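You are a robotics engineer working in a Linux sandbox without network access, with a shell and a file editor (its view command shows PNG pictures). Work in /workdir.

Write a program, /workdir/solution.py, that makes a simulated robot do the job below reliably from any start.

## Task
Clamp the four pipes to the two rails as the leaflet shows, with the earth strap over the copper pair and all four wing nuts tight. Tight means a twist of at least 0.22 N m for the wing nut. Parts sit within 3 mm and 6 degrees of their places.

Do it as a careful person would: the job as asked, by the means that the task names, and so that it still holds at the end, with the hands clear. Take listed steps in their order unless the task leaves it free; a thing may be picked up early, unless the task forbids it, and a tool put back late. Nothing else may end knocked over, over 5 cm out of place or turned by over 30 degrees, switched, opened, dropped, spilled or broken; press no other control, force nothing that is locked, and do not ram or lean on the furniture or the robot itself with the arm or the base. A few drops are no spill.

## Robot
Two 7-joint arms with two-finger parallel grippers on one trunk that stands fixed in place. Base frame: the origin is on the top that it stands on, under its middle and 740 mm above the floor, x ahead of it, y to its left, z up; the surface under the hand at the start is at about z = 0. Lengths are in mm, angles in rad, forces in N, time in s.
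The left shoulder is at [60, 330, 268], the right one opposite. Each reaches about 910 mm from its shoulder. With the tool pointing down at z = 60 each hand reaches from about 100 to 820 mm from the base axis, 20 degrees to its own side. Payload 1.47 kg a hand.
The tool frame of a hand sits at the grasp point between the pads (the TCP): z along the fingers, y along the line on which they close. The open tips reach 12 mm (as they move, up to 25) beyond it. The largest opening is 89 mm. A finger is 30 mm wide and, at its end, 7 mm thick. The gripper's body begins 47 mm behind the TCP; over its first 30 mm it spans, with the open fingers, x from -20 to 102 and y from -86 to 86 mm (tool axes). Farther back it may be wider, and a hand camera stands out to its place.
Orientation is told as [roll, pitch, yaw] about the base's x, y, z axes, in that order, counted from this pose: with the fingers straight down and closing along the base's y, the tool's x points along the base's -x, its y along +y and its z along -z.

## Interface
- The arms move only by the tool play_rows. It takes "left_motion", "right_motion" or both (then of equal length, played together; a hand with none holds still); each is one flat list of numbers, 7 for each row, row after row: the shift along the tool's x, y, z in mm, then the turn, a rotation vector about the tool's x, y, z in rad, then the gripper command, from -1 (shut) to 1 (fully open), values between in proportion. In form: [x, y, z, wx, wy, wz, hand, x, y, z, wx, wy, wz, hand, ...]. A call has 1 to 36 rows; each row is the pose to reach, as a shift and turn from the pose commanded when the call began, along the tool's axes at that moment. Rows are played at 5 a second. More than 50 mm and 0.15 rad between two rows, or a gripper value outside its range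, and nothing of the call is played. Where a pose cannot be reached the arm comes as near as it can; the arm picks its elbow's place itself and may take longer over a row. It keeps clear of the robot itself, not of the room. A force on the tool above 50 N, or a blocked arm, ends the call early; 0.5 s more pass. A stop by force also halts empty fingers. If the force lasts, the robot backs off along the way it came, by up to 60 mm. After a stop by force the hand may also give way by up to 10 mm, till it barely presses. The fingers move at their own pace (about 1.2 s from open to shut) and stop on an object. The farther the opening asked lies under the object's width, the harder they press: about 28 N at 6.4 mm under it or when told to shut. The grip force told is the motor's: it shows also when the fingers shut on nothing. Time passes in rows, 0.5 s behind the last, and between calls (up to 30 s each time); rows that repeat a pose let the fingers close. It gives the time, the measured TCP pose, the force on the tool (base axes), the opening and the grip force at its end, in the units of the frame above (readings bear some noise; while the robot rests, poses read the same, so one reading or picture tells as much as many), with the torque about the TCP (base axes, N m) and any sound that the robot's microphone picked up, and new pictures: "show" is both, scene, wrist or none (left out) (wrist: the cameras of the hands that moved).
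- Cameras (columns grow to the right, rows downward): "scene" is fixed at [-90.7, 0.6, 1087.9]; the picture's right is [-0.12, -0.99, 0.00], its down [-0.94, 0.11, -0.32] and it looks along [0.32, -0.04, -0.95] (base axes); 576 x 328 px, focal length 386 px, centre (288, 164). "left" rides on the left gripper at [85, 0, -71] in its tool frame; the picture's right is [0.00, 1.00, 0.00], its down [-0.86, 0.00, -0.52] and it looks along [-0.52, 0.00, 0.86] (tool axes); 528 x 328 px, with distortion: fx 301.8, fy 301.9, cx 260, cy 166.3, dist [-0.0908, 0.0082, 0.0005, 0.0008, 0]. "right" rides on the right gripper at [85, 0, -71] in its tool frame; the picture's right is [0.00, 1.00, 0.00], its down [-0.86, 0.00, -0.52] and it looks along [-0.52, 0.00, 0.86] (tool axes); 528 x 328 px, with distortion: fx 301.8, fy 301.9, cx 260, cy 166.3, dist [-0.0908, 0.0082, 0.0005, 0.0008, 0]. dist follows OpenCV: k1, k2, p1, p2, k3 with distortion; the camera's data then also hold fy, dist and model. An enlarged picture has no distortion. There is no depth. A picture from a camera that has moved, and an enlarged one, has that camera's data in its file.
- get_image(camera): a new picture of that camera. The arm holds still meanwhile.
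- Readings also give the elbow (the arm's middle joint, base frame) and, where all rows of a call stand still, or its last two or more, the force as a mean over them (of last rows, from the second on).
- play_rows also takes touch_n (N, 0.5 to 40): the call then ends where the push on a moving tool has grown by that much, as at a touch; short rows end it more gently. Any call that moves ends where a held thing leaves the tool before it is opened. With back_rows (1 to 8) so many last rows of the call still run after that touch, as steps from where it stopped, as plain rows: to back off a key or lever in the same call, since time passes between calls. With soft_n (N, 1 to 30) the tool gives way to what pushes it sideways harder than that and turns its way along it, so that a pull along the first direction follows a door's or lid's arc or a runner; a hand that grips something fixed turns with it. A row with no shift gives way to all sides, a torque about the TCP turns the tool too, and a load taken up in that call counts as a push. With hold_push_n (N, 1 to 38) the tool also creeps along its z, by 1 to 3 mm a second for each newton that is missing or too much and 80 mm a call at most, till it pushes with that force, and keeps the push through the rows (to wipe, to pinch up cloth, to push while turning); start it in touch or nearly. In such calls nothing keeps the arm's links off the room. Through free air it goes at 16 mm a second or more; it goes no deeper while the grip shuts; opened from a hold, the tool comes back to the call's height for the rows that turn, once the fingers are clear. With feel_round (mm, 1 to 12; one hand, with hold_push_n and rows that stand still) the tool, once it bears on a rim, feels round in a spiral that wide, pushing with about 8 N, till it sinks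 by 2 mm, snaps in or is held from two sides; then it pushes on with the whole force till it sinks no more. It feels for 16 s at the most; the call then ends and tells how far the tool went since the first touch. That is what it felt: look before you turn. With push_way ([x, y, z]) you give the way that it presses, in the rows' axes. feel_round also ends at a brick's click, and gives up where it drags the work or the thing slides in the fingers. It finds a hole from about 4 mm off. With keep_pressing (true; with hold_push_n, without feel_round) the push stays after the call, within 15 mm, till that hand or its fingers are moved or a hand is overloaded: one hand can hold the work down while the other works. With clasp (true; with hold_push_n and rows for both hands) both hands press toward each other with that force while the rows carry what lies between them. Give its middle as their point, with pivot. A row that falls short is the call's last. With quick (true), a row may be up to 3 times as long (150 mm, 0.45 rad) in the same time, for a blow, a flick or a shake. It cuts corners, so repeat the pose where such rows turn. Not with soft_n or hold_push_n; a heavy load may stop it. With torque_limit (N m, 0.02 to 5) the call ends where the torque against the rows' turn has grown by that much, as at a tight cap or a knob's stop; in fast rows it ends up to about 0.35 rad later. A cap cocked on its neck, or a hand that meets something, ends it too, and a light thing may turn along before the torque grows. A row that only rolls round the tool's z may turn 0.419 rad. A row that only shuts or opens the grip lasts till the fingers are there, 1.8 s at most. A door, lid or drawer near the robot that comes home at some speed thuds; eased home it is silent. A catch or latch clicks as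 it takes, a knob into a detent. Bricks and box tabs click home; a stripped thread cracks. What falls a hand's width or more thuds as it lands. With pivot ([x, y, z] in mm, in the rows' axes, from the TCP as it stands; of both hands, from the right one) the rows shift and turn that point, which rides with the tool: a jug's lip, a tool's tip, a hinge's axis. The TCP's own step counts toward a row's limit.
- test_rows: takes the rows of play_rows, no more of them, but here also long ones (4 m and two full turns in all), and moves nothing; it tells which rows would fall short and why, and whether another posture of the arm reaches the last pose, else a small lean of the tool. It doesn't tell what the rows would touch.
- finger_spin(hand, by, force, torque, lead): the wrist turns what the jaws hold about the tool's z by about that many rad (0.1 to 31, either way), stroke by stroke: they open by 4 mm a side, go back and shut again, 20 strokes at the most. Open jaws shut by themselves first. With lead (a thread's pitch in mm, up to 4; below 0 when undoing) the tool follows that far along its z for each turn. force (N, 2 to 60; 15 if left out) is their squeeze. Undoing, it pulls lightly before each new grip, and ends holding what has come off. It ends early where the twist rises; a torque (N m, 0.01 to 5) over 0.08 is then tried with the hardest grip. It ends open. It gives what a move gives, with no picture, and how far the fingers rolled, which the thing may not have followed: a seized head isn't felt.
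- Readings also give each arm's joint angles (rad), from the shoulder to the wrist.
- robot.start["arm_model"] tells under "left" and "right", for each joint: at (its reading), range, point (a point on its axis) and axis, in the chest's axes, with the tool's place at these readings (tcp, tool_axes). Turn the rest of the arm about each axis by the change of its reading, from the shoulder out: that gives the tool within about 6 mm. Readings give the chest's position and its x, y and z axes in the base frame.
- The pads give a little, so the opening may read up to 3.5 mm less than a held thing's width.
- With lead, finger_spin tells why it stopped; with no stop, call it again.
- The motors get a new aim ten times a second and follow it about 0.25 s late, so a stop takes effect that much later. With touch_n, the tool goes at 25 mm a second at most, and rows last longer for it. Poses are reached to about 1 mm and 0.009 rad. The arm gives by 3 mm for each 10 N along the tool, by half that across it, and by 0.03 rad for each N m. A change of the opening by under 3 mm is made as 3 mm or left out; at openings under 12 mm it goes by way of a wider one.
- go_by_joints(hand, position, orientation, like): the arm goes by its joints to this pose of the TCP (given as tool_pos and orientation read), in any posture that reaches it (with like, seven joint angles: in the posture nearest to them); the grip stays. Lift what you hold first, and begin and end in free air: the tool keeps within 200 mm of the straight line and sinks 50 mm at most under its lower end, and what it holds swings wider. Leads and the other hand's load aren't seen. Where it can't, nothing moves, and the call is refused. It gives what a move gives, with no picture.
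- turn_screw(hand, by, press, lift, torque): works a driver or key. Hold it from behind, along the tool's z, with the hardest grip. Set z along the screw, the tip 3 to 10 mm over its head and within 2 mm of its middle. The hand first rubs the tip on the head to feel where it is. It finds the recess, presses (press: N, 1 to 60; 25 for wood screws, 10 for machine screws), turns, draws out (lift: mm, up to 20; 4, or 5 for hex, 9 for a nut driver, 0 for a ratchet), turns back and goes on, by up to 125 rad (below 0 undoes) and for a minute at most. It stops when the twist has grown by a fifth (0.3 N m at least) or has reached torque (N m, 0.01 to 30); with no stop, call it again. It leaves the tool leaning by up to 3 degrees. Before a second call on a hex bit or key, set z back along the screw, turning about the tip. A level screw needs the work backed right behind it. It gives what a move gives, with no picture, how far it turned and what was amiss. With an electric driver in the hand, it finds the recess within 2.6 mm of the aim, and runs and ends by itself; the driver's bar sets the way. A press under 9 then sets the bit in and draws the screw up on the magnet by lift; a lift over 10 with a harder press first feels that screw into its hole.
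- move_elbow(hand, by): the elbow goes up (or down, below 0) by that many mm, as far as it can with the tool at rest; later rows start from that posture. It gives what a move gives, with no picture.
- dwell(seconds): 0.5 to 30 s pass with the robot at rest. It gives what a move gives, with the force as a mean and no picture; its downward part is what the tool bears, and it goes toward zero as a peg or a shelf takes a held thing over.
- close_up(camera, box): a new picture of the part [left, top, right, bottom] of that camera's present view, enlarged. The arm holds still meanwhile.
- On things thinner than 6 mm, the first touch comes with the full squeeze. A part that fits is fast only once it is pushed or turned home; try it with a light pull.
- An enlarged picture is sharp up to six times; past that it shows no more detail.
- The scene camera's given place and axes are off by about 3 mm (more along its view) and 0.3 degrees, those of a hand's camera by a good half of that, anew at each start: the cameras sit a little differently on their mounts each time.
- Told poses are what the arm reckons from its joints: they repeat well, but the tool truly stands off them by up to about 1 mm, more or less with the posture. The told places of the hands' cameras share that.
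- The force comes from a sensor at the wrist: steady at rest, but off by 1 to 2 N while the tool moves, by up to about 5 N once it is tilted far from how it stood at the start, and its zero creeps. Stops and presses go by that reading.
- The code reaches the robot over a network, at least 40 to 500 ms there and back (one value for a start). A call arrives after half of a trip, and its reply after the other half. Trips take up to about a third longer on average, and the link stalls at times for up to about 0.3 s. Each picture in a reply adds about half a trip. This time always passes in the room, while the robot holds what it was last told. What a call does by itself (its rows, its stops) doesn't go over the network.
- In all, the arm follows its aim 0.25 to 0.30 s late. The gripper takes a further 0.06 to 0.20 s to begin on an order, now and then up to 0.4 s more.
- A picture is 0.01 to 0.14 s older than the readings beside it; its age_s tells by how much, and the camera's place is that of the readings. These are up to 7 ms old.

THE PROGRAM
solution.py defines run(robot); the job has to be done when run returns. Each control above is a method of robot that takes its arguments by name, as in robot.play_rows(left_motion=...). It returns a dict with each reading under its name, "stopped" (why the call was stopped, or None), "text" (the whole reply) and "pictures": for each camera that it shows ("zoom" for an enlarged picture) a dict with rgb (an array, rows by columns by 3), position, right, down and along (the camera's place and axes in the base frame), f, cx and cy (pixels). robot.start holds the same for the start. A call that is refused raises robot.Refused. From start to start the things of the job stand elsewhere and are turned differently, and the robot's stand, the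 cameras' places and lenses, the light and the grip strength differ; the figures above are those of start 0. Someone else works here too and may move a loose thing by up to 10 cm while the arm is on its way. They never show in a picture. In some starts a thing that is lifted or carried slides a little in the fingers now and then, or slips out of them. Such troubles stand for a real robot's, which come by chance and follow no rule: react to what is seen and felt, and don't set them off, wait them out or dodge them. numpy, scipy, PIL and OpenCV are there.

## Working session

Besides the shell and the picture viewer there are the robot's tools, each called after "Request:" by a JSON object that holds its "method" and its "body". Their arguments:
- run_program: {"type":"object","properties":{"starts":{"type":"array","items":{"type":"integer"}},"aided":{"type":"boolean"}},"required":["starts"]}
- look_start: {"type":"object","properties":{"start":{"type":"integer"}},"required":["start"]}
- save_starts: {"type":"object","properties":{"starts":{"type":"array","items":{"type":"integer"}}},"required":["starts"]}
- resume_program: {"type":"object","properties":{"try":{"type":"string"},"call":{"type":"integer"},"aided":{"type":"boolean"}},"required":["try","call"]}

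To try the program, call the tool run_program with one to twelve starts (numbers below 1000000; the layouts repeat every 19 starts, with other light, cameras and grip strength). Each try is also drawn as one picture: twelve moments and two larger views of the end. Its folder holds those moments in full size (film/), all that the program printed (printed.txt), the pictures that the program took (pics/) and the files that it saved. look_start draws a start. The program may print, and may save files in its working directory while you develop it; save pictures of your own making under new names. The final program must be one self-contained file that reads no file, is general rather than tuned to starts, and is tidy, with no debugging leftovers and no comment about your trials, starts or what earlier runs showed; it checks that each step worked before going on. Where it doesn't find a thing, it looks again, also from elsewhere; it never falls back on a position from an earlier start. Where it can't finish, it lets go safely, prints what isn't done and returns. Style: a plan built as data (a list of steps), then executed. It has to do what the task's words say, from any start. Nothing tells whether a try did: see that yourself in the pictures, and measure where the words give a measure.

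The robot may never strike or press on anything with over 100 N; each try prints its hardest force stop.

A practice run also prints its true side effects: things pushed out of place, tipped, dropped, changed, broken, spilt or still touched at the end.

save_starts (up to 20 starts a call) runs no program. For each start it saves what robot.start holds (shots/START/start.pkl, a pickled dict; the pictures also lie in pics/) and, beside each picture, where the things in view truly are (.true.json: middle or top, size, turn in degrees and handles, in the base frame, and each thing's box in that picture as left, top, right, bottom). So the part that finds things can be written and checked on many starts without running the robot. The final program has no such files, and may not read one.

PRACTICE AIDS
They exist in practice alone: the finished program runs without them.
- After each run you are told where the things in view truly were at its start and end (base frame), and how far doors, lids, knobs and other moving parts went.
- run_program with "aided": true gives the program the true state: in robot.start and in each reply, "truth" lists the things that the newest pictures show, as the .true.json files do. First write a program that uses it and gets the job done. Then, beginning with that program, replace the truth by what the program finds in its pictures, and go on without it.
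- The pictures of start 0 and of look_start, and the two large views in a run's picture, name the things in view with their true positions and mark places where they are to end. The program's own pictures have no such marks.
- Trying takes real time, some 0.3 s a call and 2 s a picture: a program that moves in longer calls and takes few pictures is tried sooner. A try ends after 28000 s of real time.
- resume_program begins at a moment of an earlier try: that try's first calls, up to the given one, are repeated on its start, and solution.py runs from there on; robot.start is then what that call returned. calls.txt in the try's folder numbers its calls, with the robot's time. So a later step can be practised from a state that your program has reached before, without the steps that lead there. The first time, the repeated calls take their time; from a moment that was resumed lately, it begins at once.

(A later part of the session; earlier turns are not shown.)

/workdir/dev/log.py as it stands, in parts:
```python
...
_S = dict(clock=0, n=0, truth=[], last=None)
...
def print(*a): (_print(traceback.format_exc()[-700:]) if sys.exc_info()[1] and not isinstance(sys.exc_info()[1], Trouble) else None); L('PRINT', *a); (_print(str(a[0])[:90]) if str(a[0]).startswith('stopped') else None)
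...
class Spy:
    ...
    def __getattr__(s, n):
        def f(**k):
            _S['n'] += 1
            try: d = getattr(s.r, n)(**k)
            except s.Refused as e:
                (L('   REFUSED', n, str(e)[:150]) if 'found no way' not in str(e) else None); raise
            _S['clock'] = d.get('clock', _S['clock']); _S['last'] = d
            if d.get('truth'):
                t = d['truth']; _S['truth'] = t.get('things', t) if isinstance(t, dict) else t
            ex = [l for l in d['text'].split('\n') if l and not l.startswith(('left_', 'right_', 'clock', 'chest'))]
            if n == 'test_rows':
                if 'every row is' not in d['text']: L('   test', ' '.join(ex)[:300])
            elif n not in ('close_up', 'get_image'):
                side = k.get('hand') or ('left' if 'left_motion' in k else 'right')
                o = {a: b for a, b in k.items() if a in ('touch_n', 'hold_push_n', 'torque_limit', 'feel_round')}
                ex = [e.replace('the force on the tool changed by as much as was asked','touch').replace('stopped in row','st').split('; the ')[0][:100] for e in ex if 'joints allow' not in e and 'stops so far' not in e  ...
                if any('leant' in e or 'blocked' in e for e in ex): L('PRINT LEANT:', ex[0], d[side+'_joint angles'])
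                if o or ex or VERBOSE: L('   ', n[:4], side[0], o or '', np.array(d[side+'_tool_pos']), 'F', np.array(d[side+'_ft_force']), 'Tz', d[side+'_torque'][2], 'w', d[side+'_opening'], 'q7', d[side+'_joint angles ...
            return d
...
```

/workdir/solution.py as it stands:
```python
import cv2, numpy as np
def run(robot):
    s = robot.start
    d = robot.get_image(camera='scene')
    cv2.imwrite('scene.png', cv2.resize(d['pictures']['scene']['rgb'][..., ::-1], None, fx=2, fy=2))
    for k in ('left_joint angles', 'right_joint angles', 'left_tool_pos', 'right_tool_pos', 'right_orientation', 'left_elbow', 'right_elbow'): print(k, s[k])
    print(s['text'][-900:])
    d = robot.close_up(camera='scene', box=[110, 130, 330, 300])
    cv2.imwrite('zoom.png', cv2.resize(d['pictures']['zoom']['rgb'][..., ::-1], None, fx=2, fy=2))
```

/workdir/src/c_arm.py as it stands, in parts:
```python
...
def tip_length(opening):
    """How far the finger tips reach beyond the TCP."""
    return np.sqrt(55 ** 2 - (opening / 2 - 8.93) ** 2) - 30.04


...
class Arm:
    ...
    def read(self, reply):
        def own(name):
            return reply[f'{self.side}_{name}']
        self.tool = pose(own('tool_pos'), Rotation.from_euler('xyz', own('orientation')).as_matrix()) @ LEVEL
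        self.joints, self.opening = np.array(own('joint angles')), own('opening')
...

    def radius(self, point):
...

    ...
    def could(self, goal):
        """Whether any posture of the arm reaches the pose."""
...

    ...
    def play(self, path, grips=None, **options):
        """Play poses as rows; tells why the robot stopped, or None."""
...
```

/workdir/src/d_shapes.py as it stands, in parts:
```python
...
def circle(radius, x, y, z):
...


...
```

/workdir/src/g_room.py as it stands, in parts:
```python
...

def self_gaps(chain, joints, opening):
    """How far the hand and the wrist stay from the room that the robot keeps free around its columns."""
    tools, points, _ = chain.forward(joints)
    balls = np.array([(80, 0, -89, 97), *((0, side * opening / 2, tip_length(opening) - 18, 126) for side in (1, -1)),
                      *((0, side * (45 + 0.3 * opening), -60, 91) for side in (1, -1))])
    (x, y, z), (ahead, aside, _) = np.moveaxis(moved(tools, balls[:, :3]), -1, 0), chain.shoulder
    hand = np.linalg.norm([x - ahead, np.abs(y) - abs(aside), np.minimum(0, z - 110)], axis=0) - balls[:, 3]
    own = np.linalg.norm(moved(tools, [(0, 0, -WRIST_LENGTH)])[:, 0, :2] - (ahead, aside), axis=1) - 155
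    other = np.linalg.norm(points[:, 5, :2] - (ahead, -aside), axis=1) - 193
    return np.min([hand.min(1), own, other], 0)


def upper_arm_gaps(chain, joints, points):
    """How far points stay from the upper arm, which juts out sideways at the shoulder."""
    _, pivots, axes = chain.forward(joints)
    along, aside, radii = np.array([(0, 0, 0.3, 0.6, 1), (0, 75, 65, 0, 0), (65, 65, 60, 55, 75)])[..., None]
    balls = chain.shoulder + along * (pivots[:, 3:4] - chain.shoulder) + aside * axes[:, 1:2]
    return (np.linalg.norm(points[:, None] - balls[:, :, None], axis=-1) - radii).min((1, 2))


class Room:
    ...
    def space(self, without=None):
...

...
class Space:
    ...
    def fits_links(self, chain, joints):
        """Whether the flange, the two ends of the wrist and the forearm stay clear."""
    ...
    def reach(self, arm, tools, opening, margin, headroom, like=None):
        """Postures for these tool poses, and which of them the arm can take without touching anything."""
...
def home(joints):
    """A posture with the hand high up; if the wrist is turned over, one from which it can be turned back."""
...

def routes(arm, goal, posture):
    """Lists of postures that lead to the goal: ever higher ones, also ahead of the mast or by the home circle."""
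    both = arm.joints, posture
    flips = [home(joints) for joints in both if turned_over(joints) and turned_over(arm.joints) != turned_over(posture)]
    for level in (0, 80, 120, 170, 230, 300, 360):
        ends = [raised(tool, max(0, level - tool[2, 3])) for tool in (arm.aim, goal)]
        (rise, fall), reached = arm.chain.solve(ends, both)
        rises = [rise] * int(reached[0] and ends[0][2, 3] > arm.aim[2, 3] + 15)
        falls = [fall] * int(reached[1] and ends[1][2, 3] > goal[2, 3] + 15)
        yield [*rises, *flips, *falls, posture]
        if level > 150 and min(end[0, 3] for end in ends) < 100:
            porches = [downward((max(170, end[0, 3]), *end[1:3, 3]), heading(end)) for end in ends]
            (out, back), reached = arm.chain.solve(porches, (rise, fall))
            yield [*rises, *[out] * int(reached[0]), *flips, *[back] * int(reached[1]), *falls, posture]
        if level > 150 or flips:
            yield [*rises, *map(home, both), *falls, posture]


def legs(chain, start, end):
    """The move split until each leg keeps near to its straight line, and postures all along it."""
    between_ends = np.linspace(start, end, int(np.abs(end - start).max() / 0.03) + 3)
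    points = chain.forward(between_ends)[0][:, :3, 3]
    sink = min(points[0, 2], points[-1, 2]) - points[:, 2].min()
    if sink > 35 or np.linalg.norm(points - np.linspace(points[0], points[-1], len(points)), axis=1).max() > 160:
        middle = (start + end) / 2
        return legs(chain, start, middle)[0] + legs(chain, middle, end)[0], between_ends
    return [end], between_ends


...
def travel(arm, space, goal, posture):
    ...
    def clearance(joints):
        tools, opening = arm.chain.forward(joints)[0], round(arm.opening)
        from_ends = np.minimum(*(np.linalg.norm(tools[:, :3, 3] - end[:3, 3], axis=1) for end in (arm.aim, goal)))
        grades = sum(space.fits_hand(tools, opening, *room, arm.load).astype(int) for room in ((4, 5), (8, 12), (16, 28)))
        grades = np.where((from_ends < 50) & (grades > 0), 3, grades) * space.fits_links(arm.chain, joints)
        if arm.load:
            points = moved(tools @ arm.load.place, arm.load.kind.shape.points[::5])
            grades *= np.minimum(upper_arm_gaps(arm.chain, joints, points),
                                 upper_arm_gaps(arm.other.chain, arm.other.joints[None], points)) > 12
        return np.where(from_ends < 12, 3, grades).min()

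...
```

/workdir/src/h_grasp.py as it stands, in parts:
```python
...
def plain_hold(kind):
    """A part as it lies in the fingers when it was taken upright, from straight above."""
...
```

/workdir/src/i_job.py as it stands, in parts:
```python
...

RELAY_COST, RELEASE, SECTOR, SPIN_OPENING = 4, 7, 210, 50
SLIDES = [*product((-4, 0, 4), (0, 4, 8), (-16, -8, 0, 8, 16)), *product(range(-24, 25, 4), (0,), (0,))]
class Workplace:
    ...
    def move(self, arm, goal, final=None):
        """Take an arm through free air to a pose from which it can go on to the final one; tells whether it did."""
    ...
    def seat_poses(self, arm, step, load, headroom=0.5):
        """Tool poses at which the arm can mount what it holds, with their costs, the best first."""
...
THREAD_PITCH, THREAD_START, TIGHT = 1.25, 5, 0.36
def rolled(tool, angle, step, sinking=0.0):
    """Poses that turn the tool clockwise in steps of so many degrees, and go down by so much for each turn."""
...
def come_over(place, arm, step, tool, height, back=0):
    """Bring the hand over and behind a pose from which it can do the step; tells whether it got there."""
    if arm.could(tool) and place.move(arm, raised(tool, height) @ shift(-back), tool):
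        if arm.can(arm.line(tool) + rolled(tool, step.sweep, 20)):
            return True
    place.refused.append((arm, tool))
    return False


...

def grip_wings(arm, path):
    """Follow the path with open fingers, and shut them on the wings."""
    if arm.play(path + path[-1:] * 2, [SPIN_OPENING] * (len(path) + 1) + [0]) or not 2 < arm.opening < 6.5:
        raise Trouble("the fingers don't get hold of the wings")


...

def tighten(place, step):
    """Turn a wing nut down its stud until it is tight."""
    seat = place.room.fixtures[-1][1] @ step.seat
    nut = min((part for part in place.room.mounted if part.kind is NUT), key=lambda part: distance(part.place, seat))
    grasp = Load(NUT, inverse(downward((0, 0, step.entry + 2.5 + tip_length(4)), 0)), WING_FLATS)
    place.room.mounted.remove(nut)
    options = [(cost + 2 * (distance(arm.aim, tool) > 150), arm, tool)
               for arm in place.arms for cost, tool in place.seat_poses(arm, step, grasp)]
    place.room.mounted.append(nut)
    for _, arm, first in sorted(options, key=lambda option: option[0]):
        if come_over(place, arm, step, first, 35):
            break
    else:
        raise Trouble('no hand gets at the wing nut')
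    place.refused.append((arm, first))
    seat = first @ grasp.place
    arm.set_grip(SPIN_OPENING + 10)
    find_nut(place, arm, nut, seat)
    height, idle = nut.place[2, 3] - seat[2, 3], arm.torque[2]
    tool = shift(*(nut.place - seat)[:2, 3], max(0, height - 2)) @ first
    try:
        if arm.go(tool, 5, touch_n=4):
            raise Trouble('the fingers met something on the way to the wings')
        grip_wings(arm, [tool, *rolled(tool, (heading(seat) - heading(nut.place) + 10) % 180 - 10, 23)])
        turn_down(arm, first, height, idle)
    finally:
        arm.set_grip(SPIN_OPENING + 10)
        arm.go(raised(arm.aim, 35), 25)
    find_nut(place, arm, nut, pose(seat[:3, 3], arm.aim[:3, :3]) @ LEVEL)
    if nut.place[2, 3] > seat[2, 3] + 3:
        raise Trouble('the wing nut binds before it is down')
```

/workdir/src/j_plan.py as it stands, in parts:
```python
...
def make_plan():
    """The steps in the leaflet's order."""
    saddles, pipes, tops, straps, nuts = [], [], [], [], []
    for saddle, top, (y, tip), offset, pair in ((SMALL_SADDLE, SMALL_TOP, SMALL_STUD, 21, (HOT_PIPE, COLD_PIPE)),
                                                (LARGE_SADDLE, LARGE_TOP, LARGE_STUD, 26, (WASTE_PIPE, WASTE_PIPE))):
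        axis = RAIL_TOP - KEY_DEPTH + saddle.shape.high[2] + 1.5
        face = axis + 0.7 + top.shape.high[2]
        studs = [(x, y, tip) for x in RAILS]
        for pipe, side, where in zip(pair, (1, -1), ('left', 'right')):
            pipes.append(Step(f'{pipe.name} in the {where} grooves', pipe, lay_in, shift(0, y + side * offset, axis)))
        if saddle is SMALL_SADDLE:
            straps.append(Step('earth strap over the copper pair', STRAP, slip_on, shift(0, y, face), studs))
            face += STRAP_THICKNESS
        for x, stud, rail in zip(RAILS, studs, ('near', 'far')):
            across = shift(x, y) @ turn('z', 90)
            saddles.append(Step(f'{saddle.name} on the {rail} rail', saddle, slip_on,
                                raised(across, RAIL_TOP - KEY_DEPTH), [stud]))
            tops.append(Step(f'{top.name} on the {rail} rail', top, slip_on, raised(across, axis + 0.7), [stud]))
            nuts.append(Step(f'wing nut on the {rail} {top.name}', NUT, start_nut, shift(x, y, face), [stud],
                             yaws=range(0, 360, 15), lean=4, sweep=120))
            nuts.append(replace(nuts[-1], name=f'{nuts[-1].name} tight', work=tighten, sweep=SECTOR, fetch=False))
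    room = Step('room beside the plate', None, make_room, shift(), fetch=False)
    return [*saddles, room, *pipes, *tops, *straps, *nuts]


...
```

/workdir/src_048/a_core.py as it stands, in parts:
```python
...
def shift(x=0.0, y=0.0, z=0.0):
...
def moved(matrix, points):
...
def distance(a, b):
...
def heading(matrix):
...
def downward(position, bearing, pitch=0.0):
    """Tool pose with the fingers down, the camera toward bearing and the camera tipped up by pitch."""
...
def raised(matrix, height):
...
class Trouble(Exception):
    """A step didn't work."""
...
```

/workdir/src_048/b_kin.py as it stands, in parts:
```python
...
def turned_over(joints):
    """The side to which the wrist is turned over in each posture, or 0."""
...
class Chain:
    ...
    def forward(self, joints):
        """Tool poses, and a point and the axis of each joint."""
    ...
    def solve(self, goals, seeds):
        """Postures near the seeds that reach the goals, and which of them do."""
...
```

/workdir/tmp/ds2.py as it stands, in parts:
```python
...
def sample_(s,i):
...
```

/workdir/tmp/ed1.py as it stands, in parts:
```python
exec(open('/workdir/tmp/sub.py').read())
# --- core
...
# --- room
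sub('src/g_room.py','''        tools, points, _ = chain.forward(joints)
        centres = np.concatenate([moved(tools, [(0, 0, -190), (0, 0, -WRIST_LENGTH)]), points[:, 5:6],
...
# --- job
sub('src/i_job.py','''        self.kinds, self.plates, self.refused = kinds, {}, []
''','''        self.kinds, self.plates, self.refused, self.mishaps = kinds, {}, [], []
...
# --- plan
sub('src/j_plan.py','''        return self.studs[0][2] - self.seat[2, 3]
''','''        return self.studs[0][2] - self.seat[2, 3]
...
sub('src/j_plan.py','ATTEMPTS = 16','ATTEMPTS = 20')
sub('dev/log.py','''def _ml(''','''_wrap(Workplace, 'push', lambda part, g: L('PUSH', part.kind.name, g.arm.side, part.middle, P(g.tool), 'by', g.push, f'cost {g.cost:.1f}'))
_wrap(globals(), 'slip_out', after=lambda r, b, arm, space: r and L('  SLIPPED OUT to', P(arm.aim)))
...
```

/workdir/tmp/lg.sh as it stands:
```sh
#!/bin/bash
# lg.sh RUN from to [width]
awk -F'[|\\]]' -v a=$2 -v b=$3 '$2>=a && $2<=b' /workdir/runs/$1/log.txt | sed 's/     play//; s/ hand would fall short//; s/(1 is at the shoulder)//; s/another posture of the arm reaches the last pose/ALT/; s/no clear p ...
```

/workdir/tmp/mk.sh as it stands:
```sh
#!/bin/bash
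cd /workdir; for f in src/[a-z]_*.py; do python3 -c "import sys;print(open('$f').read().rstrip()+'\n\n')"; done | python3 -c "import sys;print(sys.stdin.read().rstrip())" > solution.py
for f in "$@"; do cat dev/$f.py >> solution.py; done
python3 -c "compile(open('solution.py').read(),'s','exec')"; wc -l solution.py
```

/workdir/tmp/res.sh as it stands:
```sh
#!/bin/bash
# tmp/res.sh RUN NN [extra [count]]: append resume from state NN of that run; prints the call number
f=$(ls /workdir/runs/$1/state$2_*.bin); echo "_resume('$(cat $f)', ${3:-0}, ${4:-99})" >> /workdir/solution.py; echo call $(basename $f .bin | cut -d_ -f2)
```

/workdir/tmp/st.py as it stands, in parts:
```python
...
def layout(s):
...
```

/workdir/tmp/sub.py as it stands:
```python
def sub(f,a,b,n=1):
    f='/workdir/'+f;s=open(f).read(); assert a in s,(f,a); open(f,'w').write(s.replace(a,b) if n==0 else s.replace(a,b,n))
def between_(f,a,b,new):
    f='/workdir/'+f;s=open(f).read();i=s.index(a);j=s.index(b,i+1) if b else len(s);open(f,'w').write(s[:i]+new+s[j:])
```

```bash
cd /workdir; cp -r src src_053; cat > tmp/e.py <<'EOF'
exec(open('/workdir/tmp/sub.py').read())
f='src/g_room.py'
between_(f,'def self_gaps(chain, joints, opening):','def upper_arm_gaps','''def hand_gaps(chain, tools, opening):
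    """How far the hand stays from the room that the robot keeps free around its columns."""
    balls = np.array([(80, 0, -89, 97), *((0, side * opening / 2, tip_length(opening) - 18, 126) for side in (1, -1)),
                      *((0, side * (45 + 0.3 * opening), -60, 91) for side in (1, -1))])
    (x, y, z), (ahead, aside, _) = np.moveaxis(moved(tools, balls[:, :3]), -1, 0), chain.shoulder
    return (np.linalg.norm([x - ahead, np.abs(y) - abs(aside), np.minimum(0, z - 110)], axis=0) - balls[:, 3]).min(-1)


def self_gaps(chain, joints, opening):
    """The same for the hand and the wrist together."""
    (tools, points, _), (ahead, aside, _) = chain.forward(joints), chain.shoulder
    own = np.linalg.norm(moved(tools, [(0, 0, -WRIST_LENGTH)])[:, 0, :2] - (ahead, aside), axis=1) - 155
    other = np.linalg.norm(points[:, 5, :2] - (ahead, -aside), axis=1) - 193
    return np.min([hand_gaps(chain, tools, opening), own, other], 0)


''')
between_(f,'def routes(arm, goal, posture):','def legs(','''def climb(arm, tool, joints, level):
    """Postures straight above a pose, up to that level; in short steps near a column, which a bowed way would touch."""
    height = level - tool[2, 3]
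    if height < 15:
        return []
    count = 1 + int(height / 100) * int(hand_gaps(arm.chain, tool, arm.opening) < 30)
    postures, reached = arm.chain.solve([raised(tool, height * (i + 1) / count) for i in range(count)], [joints] * count)
    return list(postures[reached])


def routes(arm, goal, posture):
    """Lists of postures that lead to the goal: ever higher ones, also ahead of the mast or by the home circle."""
    ends, both = (arm.aim, goal), (arm.joints, posture)
    flips = [home(joints) for joints in both if turned_over(joints) and turned_over(arm.joints) != turned_over(posture)]
    for level in (0, 80, 120, 170, 230, 300, 360):
        rises, falls = climb(arm, arm.aim, arm.joints, level), climb(arm, goal, posture, level)[::-1]
        yield [*rises, *flips, *falls, posture]
        if level > 150 and min(end[0, 3] for end in ends) < 170:
            porches = [downward((max(190, end[0, 3]), end[1, 3], max(level, end[2, 3])), heading(end)) for end in ends]
            (out, back), reached = arm.chain.solve(porches, ([arm.joints, *rises][-1], [*falls, posture][0]))
            yield [*rises, *[out] * int(reached[0]), *flips, *[back] * int(reached[1]), *falls, posture]
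        if level > 150 or flips:
            yield [*rises, *map(home, both), *falls, posture]


''')
sub(f,'''        grades = np.where((from_ends < 50) & (grades > 0), 3, grades) * space.fits_links(arm.chain, joints)
''','''        grades = np.where((from_ends < 50) & (grades > 0), 3, grades) * space.fits_links(arm.chain, joints)
        gaps = hand_gaps(arm.chain, tools, opening)
        grades *= gaps > min(-2, gaps[0], gaps[-1]) - 4
''')
f='src/i_job.py'
sub(f,'''    if arm.could(tool) and place.move(arm, raised(tool, height) @ shift(-back), tool):
''','''    over = raised(tool, height)
    joints, able = place.room.space().reach(arm, over @ shift(-back), round(arm.opening), 0, 0)
    if able[0] and self_gaps(arm.chain, joints, arm.opening)[0] > 20:
        over = over @ shift(-back)
    if arm.could(tool) and place.move(arm, over, tool):
''')
between_(f,'def grip_wings(arm, path):','def tighten(','''def grip_wings(arm, path, widest=6.5):
    """Follow the path with open fingers, and shut them on the wings."""
    if arm.play(path + path[-1:] * 2, [SPIN_OPENING] * (len(path) + 1) + [0]) or not 2 < arm.opening < widest:
        raise Trouble("the fingers don't get hold of the wings")


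def turn_down(arm, first, sector, height, idle):
    """Turn a nut that stands so far over its seat until it is tight, by strokes within a sector from the pose first.

    Where that is less than half a turn, the fingers turn the wings the rest of the way as they shut.
    """
    def room():
        return sector + 20 - (heading(first) - heading(arm.aim) + 20) % 360

    for _ in range(24):
        angle = max(1, room())
        path = rolled(arm.aim, angle, 20 if height > 2.5 else 8, THREAD_PITCH * (arm.aim[2, 3] > first[2, 3] + 0.6))
        if arm.play(path + path[-1:] * 2, torque_limit=0.15):
            for _ in range(int(room() / 2.5) + 1):
                arm.play(rolled(arm.aim, 2.5, 2.5) * 2)
                if arm.torque[2] - idle > TIGHT:
                    return
        height -= THREAD_PITCH * (angle + max(0, 180 - sector)) / 360
        centred = shift(*np.clip(arm.force[:2] / 13, -1, 1)) @ arm.aim
        grip_wings(arm, [centred, *rolled(centred, -min(180, sector), 23)], 6.5 + max(0, 180 - sector) / 2)
    raise Trouble("the wing nut doesn't get tight")


''')
sub(f,'''    options = [(cost + 2 * (distance(arm.aim, tool) > 150), arm, tool)
               for arm in place.arms for cost, tool in place.seat_poses(arm, step, grasp)]
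    place.room.mounted.append(nut)
    for _, arm, first in sorted(options, key=lambda option: option[0]):
        if come_over(place, arm, step, first, 35):
''','''    options = [(cost + 2 * (distance(arm.aim, tool) > 150) + (step.sweep - sector) / 5, arm, tool, sector)
               for arm, sector in product(place.arms, SECTORS)
               for cost, tool in place.seat_poses(arm, replace(step, sweep=sector), grasp)]
    place.room.mounted.append(nut)
    for _, arm, first, sector in sorted(options, key=lambda option: option[0]):
        if come_over(place, arm, replace(step, sweep=sector), first, 35):
''')
sub(f,'''        grip_wings(arm, [tool, *rolled(tool, (heading(seat) - heading(nut.place) + 10) % 180 - 10, 23)])
        turn_down(arm, first, height, idle)''','''        grip_wings(arm, [tool, *rolled(tool, min(sector, (heading(seat) - heading(nut.place) + 10) % 180 - 10), 23)])
        turn_down(arm, first, sector, height, idle)''')
sub(f,"RELAY_COST, RELEASE, SECTOR, SPIN_OPENING = 4, 7, 210, 50","RELAY_COST, RELEASE, SECTORS, SPIN_OPENING = 4, 7, (210, 180, 150), 50")
sub('src/j_plan.py',"sweep=SECTOR,","sweep=SECTORS[0],")
EOF
python3 tmp/e.py; cd tmp; cat > t21.py <<'EOF'
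from st import *
for s in range(19):
    if s==12: continue
    place,plan=layout(s); place.room.loose=[]; out=[]
    for step in plan:
        if step.kind is NUT:
            o=[(c,a,t) for a in place.arms for c,t in place.seat_poses(a,step,plain_hold(NUT))]
            if not o: out.append('NONE'); continue
            c,a,t=min(o,key=lambda x:x[0]); q=a.chain.postures(t)[0]
            g=min(self_gaps(a.chain,q+np.eye(7)[6]*a.chain.clockwise*np.radians(an),50)[0] for an in range(0,step.sweep+1,10))
            if not step.fetch: out.append(f'{a.side[0]} r{a.radius(t[:3,3]):.0f} c{c:.1f} g{g:.0f} n{len(o)}')
    print(s,' | '.join(out))
print(a.chain.limits)
EOF
python3 t21.py
```

```text
0 l r350 c0.3 g195 n6 | l r442 c0.4 g287 n6 | l r450 c0.2 g165 n8 | r r436 c0.3 g281 n5
1 l r229 c1.0 g74 n4 | l r354 c0.3 g199 n4 | l r291 c0.2 g136 n8 | l r397 c0.5 g242 n2
2 l r229 c0.9 g74 n11 | l r354 c0.2 g200 n8 | l r291 c0.2 g136 n9 | l r397 c0.3 g242 n10
3 l r352 c0.4 g197 n5 | r r515 c0.4 g252 n7 | l r451 c0.2 g164 n8 | r r435 c0.3 g280 n5
4 l r229 c1.1 g74 n9 | l r354 c0.3 g199 n9 | r r512 c0.3 g114 n8 | l r397 c0.3 g242 n10
5 l r280 c0.3 g125 n4 | l r389 c0.3 g234 n6 | l r367 c0.6 g212 n4 | l r456 c0.2 g301 n8
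6 l r554 c0.3 g35 n9 | r r324 c0.5 g169 n9 | r r166 c6.5 g-10 n4 | r r296 c0.4 g141 n4
7 r r528 c0.2 g103 n8 | l r388 c0.3 g233 n9 | r r423 c0.2 g190 n10 | r r502 c0.2 g265 n10
8 l r434 c0.2 g179 n6 | r r446 c0.3 g291 n7 | l r540 c0.2 g94 n5 | r r382 c0.2 g227 n10
9 l r228 c1.0 g73 n10 | l r353 c0.2 g199 n11 | l r290 c0.2 g135 n9 | l r396 c0.2 g241 n10
10 r r396 c0.2 g215 n13 | l r477 c0.2 g289 n9 | r r304 c0.2 g149 n9 | r r407 c0.2 g252 n12
11 l r228 c1.1 g74 n5 | l r354 c0.2 g199 n3 | l r290 c0.2 g135 n5 | l r396 c0.4 g242 n4
13 r r620 c1.1 g47 n5 | l r354 c0.6 g199 n9 | r r511 c0.3 g114 n7 | l r397 c0.3 g242 n7
14 l r523 c0.2 g106 n4 | r r390 c0.6 g235 n4 | r r224 c1.1 g69 n6 | r r350 c0.3 g195 n10
15 r r217 c1.2 g62 n4 | r r346 c0.3 g191 n5 | r r255 c0.4 g101 n5 | r r372 c0.2 g217 n5
16 l r617 c1.0 g51 n7 | r r355 c0.6 g200 n8 | r r218 c1.7 g53 n3 | r r347 c0.8 g179 n2
17 r r215 c1.2 g60 n7 | r r345 c0.2 g190 n7 | r r254 c0.5 g99 n4 | r r370 c0.3 g215 n5
18 r r282 c0.2 g127 n12 | r r391 c0.3 g236 n11 | r r225 c0.9 g70 n11 | r r351 c0.2 g196 n10
[[-3.1  3.1]
 [-2.   2.1]
 [-3.1  3.1]
 [-0.1  3.2]
 [-3.1  3.1]
 [-1.7  3.1]
 [-3.1  3.1]]
```

```bash
cd /workdir; tmp/mk.sh log; tmp/res.sh 053_start6 18; grep -c . runs/053_start6/calls.txt; ls runs/053_start6 | grep state18; tmp/lg.sh 053_start6 870 880; awk '$2>1575 && $2<1590' runs/053_start6/calls.txt
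```

```text
2386 solution.py
call 873
1382
state18_873.bin
[1580|873]   nut [ 0.   0.2 -1.  -0.  -0.   1.4] 0.46 
[1580|873] PRINT done: wing nut on the far small top tight
[1587|877] inspect wing nut [136.5 -16.1   6.4] moved [-0.6  0.2 -0.4] q0.81 up-0.19 
[1590|879] PICK wing nut right w 39 [143.7 -11.1  24.7] b35 l0 cost 6.2 relay
[1593|880] r {'touch_n': 4} [143.1 -11.1  25.1] F [-0.2 -0.1  0.5] Tz 0.02 w 48.4 q7 0.7 
799 1575.2 s play_rows
800 1576.6 s play_rows
801 1578.5 s play_rows
802 1580.0 s play_rows
803 1580.4 s close_up
804 1583.7 s play_rows
805 1584.2 s test_rows
806 1587.0 s go_by_joints
807 1587.4 s close_up
808 1588.9 s test_rows
```

```bash
cd /workdir; python3 - <<'EOF'
exec(open('/workdir/tmp/sub.py').read())
sub('dev/log.py',"            except s.Refused as e:\n","            except s.Refused as e:\n                _S['n'] -= 1\n")
EOF
tmp/mk.sh log; tmp/res.sh 053_start6 18
```

```text
2387 solution.py
call 873
```

Request:
{"method": "resume_program", "body": {"try": "053_start6", "call": 803}}

```text
start 6: the program ran to its end; ended at 2132 s after 290 calls; force stops 0; side effects: none; picture: runs/056_start6/film.png
truly, at the start (base frame, mm): small clamp saddle middle [363.0, -620.0, 11.0], turned 82.0 degrees; small clamp top middle [242.0, -729.0, 11.0], turned -28.0 degrees; hot copper pipe middle [290.0, -47.0, 17.0], turned -90.0 degrees; small clamp saddle middle [389.0, -518.0, 11.0], turned 96.0 degrees; small clamp top middle [62.0, -457.0, 11.0], turned 32.0 degrees; cold copper pipe middle [290.0, 3.0, 17.0], turned -90.0 degrees; large clamp saddle middle [41.0, -680.0, 14.0], turned -102.0 degrees; large clamp top middle [213.0, -565.0, 13.0], turned -123.0 degrees; waste pipe middle [290.0, 58.0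, 22.0], turned -90.0 degrees; large clamp saddle middle [485.0, -520.0, 14.0], turned -168.0 degrees; large clamp top middle [487.0, -668.0, 13.0], turned 62.0 degrees; waste pipe middle [290.0, 119.0, 22.0], turned -90.0 degrees; earth strap middle [160.0, -255.0, 10.0], turned 92.0 degrees; wing nut middle [154.0, -144.0, 7.0], turned -10.0 degrees; wing nut middle [405.0, -253.0, 6.0], turned 178.0 degrees; wing nut middle [136.0, -16.0, 7.0], turned 125.0 degrees
truly, at the end (base frame, mm): small clamp saddle middle [226.0, -198.0, 32.0], turned 90.0 degrees; small clamp top middle [225.0, -198.0, 54.0], turned 90.0 degrees; hot copper pipe middle [288.0, -177.0, 43.0], turned -90.0 degrees; small clamp saddle middle [356.0, -198.0, 32.0], turned -90.0 degrees; small clamp top middle [355.0, -198.0, 54.0], turned 90.0 degrees; cold copper pipe middle [289.0, -219.0, 43.0], turned -90.0 degrees; large clamp saddle middle [226.0, -316.0, 35.0], turned -90.0 degrees; large clamp top middle [356.0, -315.0, 61.0], turned 90.0 degrees; waste pipe middle [290.0, -342.0, 48.0], turned -90.0 degrees; large clamp saddle middle [355.0, -316.0, 35.0], turned -90.0 degrees; large clamp top middle [226.0, -316.0, 61.0], turned 90.0 degrees; waste pipe middle [290.0, -290.0, 48.0], turned -90.0 degrees; earth strap middle [289.0, -198.0, 74.0], turned 180.0 degrees; wing nut middle [355.0, -198.0, 77.0], turned 129.0 degrees; wing nut middle [355.0, -316.0, 84.0], turned 79.0 degrees; wing nut middle [225.0, -316.0, 84.0], turned -106.0 degrees
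end 2131.3 1163
```

```bash
cd /workdir; python3 tmp/rep.py 056; tmp/lg.sh 056_start6 900 1060 200
```

```text
== 056_start6 done 4 [2131|1163] END cpu 19.674193091 picks 4 noway 0 search 1 feel 0
[1585|902] inspect wing nut [432.8  34.7  10.4] moved [-6.9  5.1 -0.1] q0.64 up1.00 
[1589|904] PICK wing nut right w 4 [432.8  34.7  36. ] b59 l0 cost 5.0 direct
[1591|905] r {'touch_n': 4} [433.   34.6  35.8] F [-0.4  0.3  0.1] Tz 0.03 w 23.6 q7 -0.237 
[1594|908]   load [ 0.3 -0.1 -0.1  0.  -0.2 -0.1] borne 0.72 w4.0 
[1614|922]   stud [-0.5 -0.4  0. ] 0.66
[1614|923]   load [-0.2 -0.  -0.3 -0.   0.1 -0.1] borne 0.74 w4.0 
[1621|925] r {'touch_n': 4} [ 225.3 -316.   119.1] F [ 0.5 -0.1  0.9] Tz 0.02 w 4.0 q7 -2.321 ['st 9: touch']
[1621|925]   lowered over 8.1 (from 17.5) [0.3 0.3]
[1625|926] r {'hold_push_n': 4} [ 225.2 -316.1  118.6] F [-3.1  0.8  4.7] Tz 0.05 w 4.0 q7 -0.595 
[1627|927] r {'touch_n': 6} [ 225.1 -316.1  118.6] F [-0.2 -0.1  0.1] Tz 0.02 w 4.0 q7 -0.597 ['st 5: touch']
[1630|929] PRINT done: wing nut on the near large top
[1638|935]    test right: row 10, 11, 12 (row 10: the arm would meet the robot's body; short by 0.0 mm and 0.209 rad; ALT)
[1640|938]    test right: row 11, 12 (row 11: the arm would meet the robot's body; short by 0.0 mm and 0.279 rad; ALT)
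[1647|943]    test right: row 5, 6, 7, 8, 9, 10, 11, 12 (row 5: the arm would meet the robot's body; short by 0.0 mm and 0.384 rad; ALT)
[1650|946]    test right: row 5, 6, 7, 8, 9, 10, 11, 12 (row 5: the arm would meet the robot's body; short by 0.0 mm and 0.105 rad; ALT)
[1652|949]    test right: row 6, 7, 8, 9, 10, 11, 12 (row 6: the arm would meet the robot's body; short by 0.0 mm and 0.157 rad; ALT)
[1654|952]    test right: row 7, 8, 9, 10, 11, 12 (row 7: the arm would meet the robot's body; short by 0.0 mm and 0.209 rad; ALT)
[1656|955]    test right: row 8, 9, 10, 11, 12 (row 8: the arm would meet the robot's body; short by 0.0 mm and 0.332 rad; ALT)
[1659|958]    test right: row 8, 9, 10, 11, 12 (row 8: the arm would meet the robot's body; short by 0.0 mm and 0.052 rad; ALT)
[1662|961]    test right: row 9, 10, 11, 12 (row 9: the arm would meet the robot's body; short by 0.0 mm and 0.105 rad; ALT)
[1664|964]    test right: row 10 (row 10: the arm would meet the robot's body; short by 0.0 mm and 0.349 rad; NOALT; it does with the tool turned by [-0.192, 0.192, 0.0] rad about the base axes)
[1666|967]    test right: row 10 (row 10: the arm would meet the robot's body; short by 0.0 mm and 0.122 rad; NOALT; it does with the tool turned by [-0.227, 0.14, 0.0] rad about the base axes)
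[1675|973]    test right: row 3, 4, 5, 6, 7, 8, 9, 10 (row 3: the arm would meet the robot's body; short by 0.0 mm and 0.244 rad; ALT)
[1677|976]    test right: row 4, 5, 6, 7, 8, 9, 10 (row 4: the arm would meet the robot's body; short by 0.0 mm and 0.332 rad; ALT)
[1679|979]    test right: row 4, 5, 6, 7, 8, 9, 10 (row 4: the arm would meet the robot's body; short by 0.0 mm and 0.052 rad; ALT)
[1682|982]    test right: row 5, 6, 7, 8, 9, 10 (row 5: the arm would meet the robot's body; short by 0.0 mm and 0.175 rad; ALT)
[1684|985]    test right: row 6, 7, 8, 9, 10 (row 6: the arm would meet the robot's body; short by 0.0 mm and 0.244 rad; ALT)
[1686|988]    test right: row 7, 8, 9, 10 (row 7: the arm would meet the robot's body; short by 0.0 mm and 0.349 rad; ALT)
[1689|991]    test right: row 7, 8, 9, 10 (row 7: the arm would meet the robot's body; short by 0.0 mm and 0.052 rad; ALT)
[1691|994]    test right: row 8, 9, 10 (row 8: the arm would meet the robot's body; short by 0.0 mm and 0.175 rad; ALT)
[1694|997]    test right: row 9, 10 (row 9: the arm would meet the robot's body; short by 0.0 mm and 0.244 rad; ALT)
[1698|1002]   nut [-0.  -0.3  7.1  0.   0.  44.9] 0.49 
[1701|1003] r {'touch_n': 4} [ 225.8 -316.2  120.3] F [-0.1 -0.5  0.3] Tz 0.02 w 60.0 q7 -2.475 
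[1707|1005] r {'torque_limit': 0.15} [ 225.5 -315.9  119.9] F [-0.9  3.5  0.5] Tz 0.06 w 4.0 q7 -0.33 
[1716|1007] r {'torque_limit': 0.15} [ 224.4 -316.3  118.9] F [-3.1 -3.9  0.5] Tz 0.04 w 4.0 q7 -0.318 
[1724|1009] r {'torque_limit': 0.15} [ 224.7 -316.3  118.9] F [-2.4 -2.6  1. ] Tz 0.04 w 4.0 q7 -0.307 
[1732|1011] r {'torque_limit': 0.15} [ 224.5 -316.3  118.4] F [-2.  -2.1  0.5] Tz 0.02 w 4.0 q7 -0.312 
[1740|1013] r {'torque_limit': 0.15} [ 224.5 -316.2  118. ] F [-2.8  0.4  1.5] Tz 0.06 w 4.0 q7 -0.318 
[1748|1015] r {'torque_limit': 0.15} [ 225.2 -316.1  117.5] F [-0.9  2.6  1. ] Tz 0.06 w 4.0 q7 -0.312 
[1756|1017] r {'torque_limit': 0.15} [ 224.7 -316.1  117. ] F [ 0.1 -0.3  0.6] Tz 0.01 w 4.0 q7 -0.311 
[1764|1019] r {'torque_limit': 0.15} [ 225.1 -315.7  116.6] F [ 0.5 -0.2  0. ] Tz 0.02 w 4.0 q7 -0.298 
[1772|1021] r {'torque_limit': 0.15} [ 225.3 -315.9  115.9] F [ 0.  -0.5  0.8] Tz 0.04 w 4.0 q7 -0.295 
[1782|1023] r {'torque_limit': 0.15} [ 225.1 -316.   115.6] F [-0.5 -0.1  2.7] Tz 0.0 w 4.0 q7 -0.304 
[1793|1025] r {'torque_limit': 0.15} [ 225.3 -315.9  115. ] F [ 0.9  4.4 -0.1] Tz 0.06 w 4.0 q7 -0.298 
[1804|1027] r {'torque_limit': 0.15} [ 225.2 -316.1  115.8] F [2.5 2.3 0.4] Tz 0.06 w 4.0 q7 -0.286 
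[1815|1029] r {'torque_limit': 0.15} [ 224.7 -316.2  115.6] F [-0.9  0.1  0.7] Tz 0.06 w 4.0 q7 -0.278 
[1826|1031] r {'torque_limit': 0.15} [ 225.3 -315.9  115.9] F [2.1 1.5 0.3] Tz 0.03 w 4.0 q7 -0.284 
[1835|1033] r {'torque_limit': 0.15} [ 225.1 -316.   115.1] F [0.1 0.1 0.8] Tz -0.07 w 4.0 q7 -1.234 ['st 12: the torque grew by the amount asked']
[1851|1045]   nut [  -0.     0.5   -1.6    0.     0.  -179.7] 0.29 
[1851|1045] PRINT done: wing nut on the near large top tight
[1870|1056] inspect wing nut [411.8 -88.5   6.2] moved [ 0.   1.3 -0.6] q0.94 up-0.43 
[1874|1058] PUSH wing nut right [411.8 -88.5   6.2] [ 410.5 -122.1   26.4] b88 l0 by [  5.  124.9   0. ] cost 14.9
[1876|1059] r {'touch_n': 3} [ 410.4 -122.4   26.2] F [0.2 0.  0.3] Tz 0.03 w 15.6 q7 -1.0 
[1882|1060] r {'touch_n': 12} [415.1   3.2  26.7] F [0.5 0.4 0.3] Tz 0.03 w 15.6 q7 -0.752 
```

View /workdir/runs/056_start6/film.png

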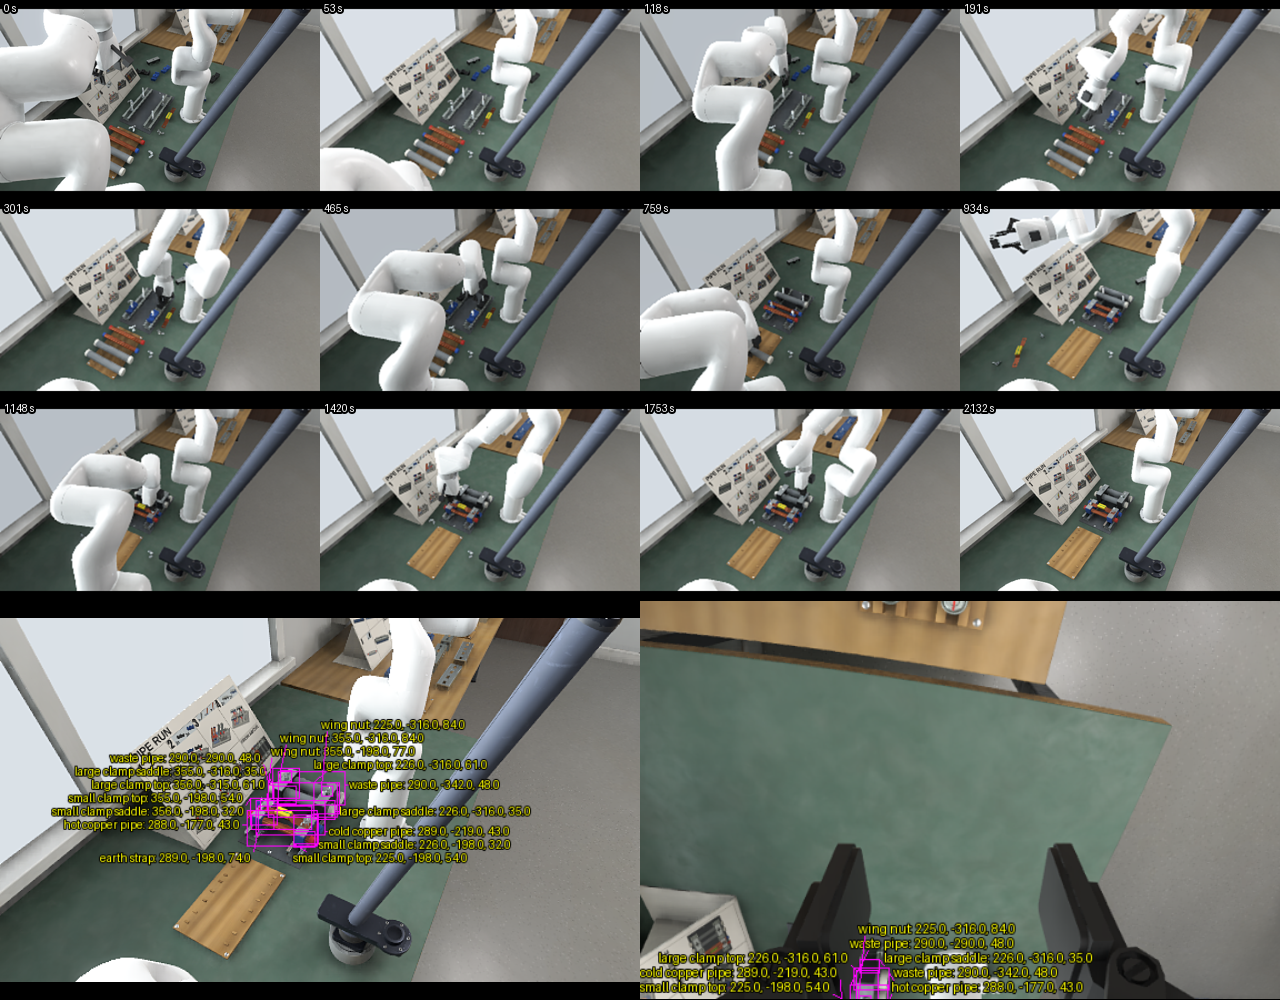

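```bash
cd /workdir; cat > tmp/slips.py <<'EOF'
import glob,re,numpy as np
n=0;k=0
for d in sorted(glob.glob('/workdir/runs/0[2-9]*')):
    try: t=open(d+'/log.txt').read().split('\n')
    except: continue
    cal=[l for l in t if '] cal ' in l and 'None' not in l]
    if not cal: continue
    n+=1
    pl=np.array(re.findall(r'\[([^\]]*)\]',cal[0])[2].split(),float)
    for i,l in enumerate(t):
        if 'slipped out of the fingers' in l:
            s=[x for x in t[i:i+3] if 'SEARCH' in x]
            pk=[x for x in t[:i] if 'PICK' in x][-1]
            pp=np.array(re.findall(r'\[([^\]]*)\]',pk)[1].split(),float)
            p=np.array(re.findall(r'\[([^\]]*)\]',s[0])[1].split(),float) if s else pp*0
            f=[x for x in t[i:i+40] if 'found' in x]
            dt=float(l[1:].split('|')[0])-float(pk[1:].split('|')[0])
            print(d[-12:],l.split(': the ')[1][:12],'dt',dt,'at',(p-pl).round(),'frompick',np.linalg.norm((p-pp)[:2]).round(),'OVER' if abs(p[0]-pl[0])<110 and abs(p[1]-pl[1])<160 else '', sum('PRINT done' in x for x in t))
print(n)
EOF
python3 tmp/slips.py
```

```text
/033_start15 small top sl dt 7.0 at [ 114. -201.   76.] frompick 0.0  17
/033_start15 wing nut sli dt 10.0 at [-183.  -15.   62.] frompick 33.0  17
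/033_start15 wing nut sli dt 16.0 at [ -56. -359.  327.] frompick 131.0  17
/033_start15 wing nut sli dt 11.0 at [-125.  129.   74.] frompick 9.0  17
/033_start17 wing nut sli dt 9.0 at [-118. -108.   76.] frompick 1.0  19
/036_start24 large saddle dt 6.0 at [ -87. -450.   78.] frompick 16.0  3
/036_start33 wing nut sli dt 6.0 at [ 134. -166.   72.] frompick 0.0  18
/036_start33 wing nut sli dt 10.0 at [-54. 218.  91.] frompick 104.0  18
/036_start33 wing nut sli dt 9.0 at [ 81.  84. 152.] frompick 155.0 OVER 18
/036_start33 wing nut sli dt 27.0 at [-62. -56. 152.] frompick 424.0 OVER 18
/036_start36 small top sl dt 6.0 at [ -21. -275.   67.] frompick 7.0  22
/036_start36 wing nut sli dt 7.0 at [ 88. 179. 151.] frompick 336.0  22
s/042_start3 wing nut sli dt 12.0 at [ 58. 277. 188.] frompick 239.0  22
s/042_start7 wing nut sli dt 12.0 at [ -43. -227.   98.] frompick 31.0  22
/046_start10 wing nut sli dt 10.0 at [165. 245.  83.] frompick 174.0  13
/046_start10 earth strap  dt 9.0 at [-87. 181. 167.] frompick 148.0  13
/046_start10 earth strap  dt 5.0 at [ 105. -268.   78.] frompick 0.0  13
s/046_start9 wing nut sli dt 7.0 at [  20. -160.  120.] frompick 135.0 OVER 22Traceback (most recent call last):
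  File "/workdir/tmp/slips.py", line 18, in <module>
    print(d[-12:],l.split(': the ')[1][:12],'dt',dt,'at',(p-pl).round(),'frompick',np.linalg.norm((p-pp)[:2]).round(),'OVER' if abs(p[0]-pl[0])<110 and abs(p[1]-pl[1])<160 else '', sum('PRINT done' in x for x in t))
                  ~~~~~~~~~~~~~~~~~^^^
IndexError: list index out of range
```

```bash
cd /workdir/tmp; cat ds2.py; python3 ds2.py 2>&1 | cut -c1-200; cat ../dev/e16.py
```

```text
from st import *
KINDS={k.name:k for k in G.values() if isinstance(k,Kind)}
def sample_(s,i):
    d=pickle.load(open(f'/workdir/runs/049_start{s}/data.pkl','rb'))[i]
    return d
if __name__=='__main__':
  for s in (1,5,11,12,13,14,18):
    for i,d in enumerate(pickle.load(open(f'/workdir/runs/049_start{s}/data.pkl','rb'))):
        P_=[Picture(v['pic'],v['opening'],v['mount']) for v in d['views']]
        print(s,i,d['kind'],np.round(d['spot']),'seat',d['seat'][:3,3].round(),[(p.eye-d['spot']).round()[:3].astype(int).tolist() for p in P_][:4] if i==0 else len(P_))
1 0 small top [376. 205.  35.] seat [405. 252.  44.] [[35, 2, 240], [-5, -28, 241], [30, -1, 241], [-4, 30, 241]]
1 1 large top [360. 192.  35.] seat [404. 133.  49.] 4
1 2 earth strap [327. 342.  35.] seat [340. 252.  65.] 4
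5 0 wing nut [296. 135.  35.] seat [275. 151.  67.] [[32, 1, 221], [-5, -25, 222], [26, -1, 222], [5, 25, 222]]
11 0 small saddle [440. 224.  35.] seat [275. 252.  20.] [[-28, -1, 239], [5, -28, 240], [-95, -1, 221], [-26, -148, 190]]
11 1 small saddle [506. 134.  35.] seat [405. 252.  20.] 4
11 2 large saddle [488. 128.  35.] seat [275. 134.  20.] 4
11 3 large saddle [536. 281.  35.] seat [405. 135.  20.] 4
12 0 large saddle [ 316. -147.   35.] seat [ 277. -165.   20.] [[37, 1, 250], [5, -29, 251], [29, 0, 251], [-5, 30, 251]]
12 1 large saddle [ 249. -348.   35.] seat [ 407. -165.   20.] 4
12 2 hot pipe [332. 100.  35.] seat [341. -26.  43.] 4
12 3 cold pipe [ 345. -160.   35.] seat [341. -68.  43.] 4
12 4 waste pipe [ 329. -104.   35.] seat [ 341. -140.   48.] 4
12 5 waste pipe [ 350. -126.   35.] seat [ 341. -192.   48.] 4
13 0 wing nut [336. 239.  35.] seat [275. 252.  67.] [[133, -49, 178], [133, -49, 178], [-69, -57, 208], [-17, -88, 207]]
13 1 wing nut [273. 481.  35.] seat [405. 252.  67.] 4
13 2 wing nut [289. -74.  35.] seat [275. 134.  75.] 4
13 3 wing nut [467. -94.  35.] seat [405. 134.  75.] 4
14 0 large saddle [ 262. -241.   35.] seat [ 275. -266.   19.] [[99, 0, 234], [4, -30, 252], [29, -1, 252], [-4, 30, 252]]
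14 1 hot pipe [ 330. -135.   35.] seat [ 340. -127.   43.] 4
14 2 cold pipe [ 337. -142.   35.] seat [ 340. -169.   43.] 4
14 3 waste pipe [ 346. -257.   35.] seat [ 340. -240.   48.] 4
14 4 waste pipe [ 329. -216.   35.] seat [ 339. -292.   48.] 4
18 0 small top [ 274. -215.   35.] seat [ 276. -148.   44.] [[95, -1, 224], [6, -29, 242], [28, -1, 242], [-6, 27, 242]]
18 1 small top [ 348. -466.   35.] seat [ 406. -148.   44.] 4
18 2 large top [ 328. -217.   35.] seat [ 276. -266.   49.] 4
18 3 large top [ 330. -218.   35.] seat [ 406. -266.   49.] 4
18 4 earth strap [ 339. -166.   35.] seat [ 341. -148.   65.] 4
# dataset of parts dropped on the plate
import random
DATA=[]
def overview(place):
    for arm in place.arms: place.park(arm)
    robot=place.arms[0].robot
    whole=Picture(robot.start['pictures']['scene'],0)
    px=whole.pixels(moved(place.room.fixtures[-1][1],lattice(span(125),span(180),(0,80),500)))
    low,high=px.min(0),px.max(0)
    size=whole.size*((high-low)/whole.size).max()
    c=np.clip((low+high-size)/2,0,whole.size-size)
    r=robot.close_up(camera='scene',box=[int(v) for v in np.round([*c,*(c+size)])])
    return r['pictures']['zoom']
def drop(place,step,rnd):
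    ref=overview(place)
    for _ in range(6):
        place.refused=[]
        g=place.take(step,place.choose(step))
        if g.direct: break
        if g.arm.load: place.set_down(g.arm,place.user_of(step))
    arm=g.arm
    h=75 if step.kind in PIPES else step.entry+35
    seat=hover(place,arm,step,h)
    inward=(place.plates[arm]-seat)[:2,3]*rnd.uniform(0,0.7)
    arm.go(shift(inward[0]+rnd.uniform(-25,25),inward[1]+rnd.uniform(-25,25))@arm.aim)
    arm.load=None; arm.set_grip(min(88,arm.opening+25)); arm.go(raised(arm.aim,40))
    now=overview(place); truth=_S['truth']
    A,B=Picture(ref,0),Picture(now,0)
    a,b=(np.log(cv2.GaussianBlur(p.rgb.astype(np.float32),(0,0),1.2)+10) for p in (A,B))
    d=a-b; d-=np.median(d,(0,1)); s=np.linalg.norm(d,axis=2)
    m=grown(grown(s>0.3,-1),4); n,lab,box,mid=cv2.connectedComponentsWithStats(m.astype(np.uint8))
    cv2.imwrite(f"d{len(DATA)}.jpg",np.hstack([A.rgb,B.rgb,np.dstack([np.clip(s*300,0,255)]*3).astype(np.uint8)])[:,:,::-1])
    rec=dict(kind=step.kind.name,ref=ref,now=now,truth=truth,fix=[p for _,p in place.room.fixtures],mounted=[(p.kind.name,p.place) for p in place.room.mounted],loose=[(p.kind.name,p.place) for p in place.room.loose],views=[],seat=seat)
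    if n>1:
        spot=B.at_height(mid[1+box[1:,4].argmax()],35); rec['spot']=spot
        for bearing in (0,90,180,270):
            if place.view(arm,spot,200+step.kind.shape.radius,bearing,25):
                arm.photo_of(spot[None],step.kind.shape.radius+35); rec['views'].append(_pics[-1])
    DATA.append(rec); pickle.dump(DATA,open('data.pkl','wb')); L('PRINT dropped',step.kind.name,rec.get('spot'))
def _run(robot):
    rnd=random.Random(str(robot.start['left_joint angles'])+str(robot.start['pictures']['scene']['position']))
    plan=make_plan(); place=Workplace(robot,[s.kind for s in plan if s.fetch]); place.survey()
    first,count=STAGES[rnd.randrange(len(STAGES))]; L('PRINT stage',first)
    try:
        for step in plan[:first]: carry_out(place,step); print('done:',step.name)
        for step in [s for s in plan[first:] if s.fetch][:count]:
            try: drop(place,step,rnd)
            except Trouble as t:
                print('trouble',t)
                for arm in place.arms: place.withdraw(arm)
    except Trouble as t: print('stopped',t)
STAGES=[(0,4),(2,6),(5,4),(9,5),(9,5),(14,4),(14,4)]
KEEP=False
```

```bash
cd /workdir/tmp; cat > t22.py <<'EOF'
from ds2 import *
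ims=[]
for s,i in ((13,0),(5,0),(12,0),(12,3),(12,4),(12,5),(18,0),(18,2),(18,3),(18,4),(1,0),(1,1),(1,2),(14,0),(14,1),(14,3)):
    d=sample_(s,i); im=d['views'][1]['pic']['rgb'][...,:3].copy(); im=cv2.resize(im,(396,246)); cv2.putText(im,f"{s}/{i} {d['kind']}",(4,14),0,.5,(255,255,0)); ims.append(im)
cv2.imwrite('a.png',np.vstack([np.hstack(ims[i:i+4]) for i in range(0,16,4)])[...,::-1])
EOF
python3 t22.py
```

```text
(no output)
```

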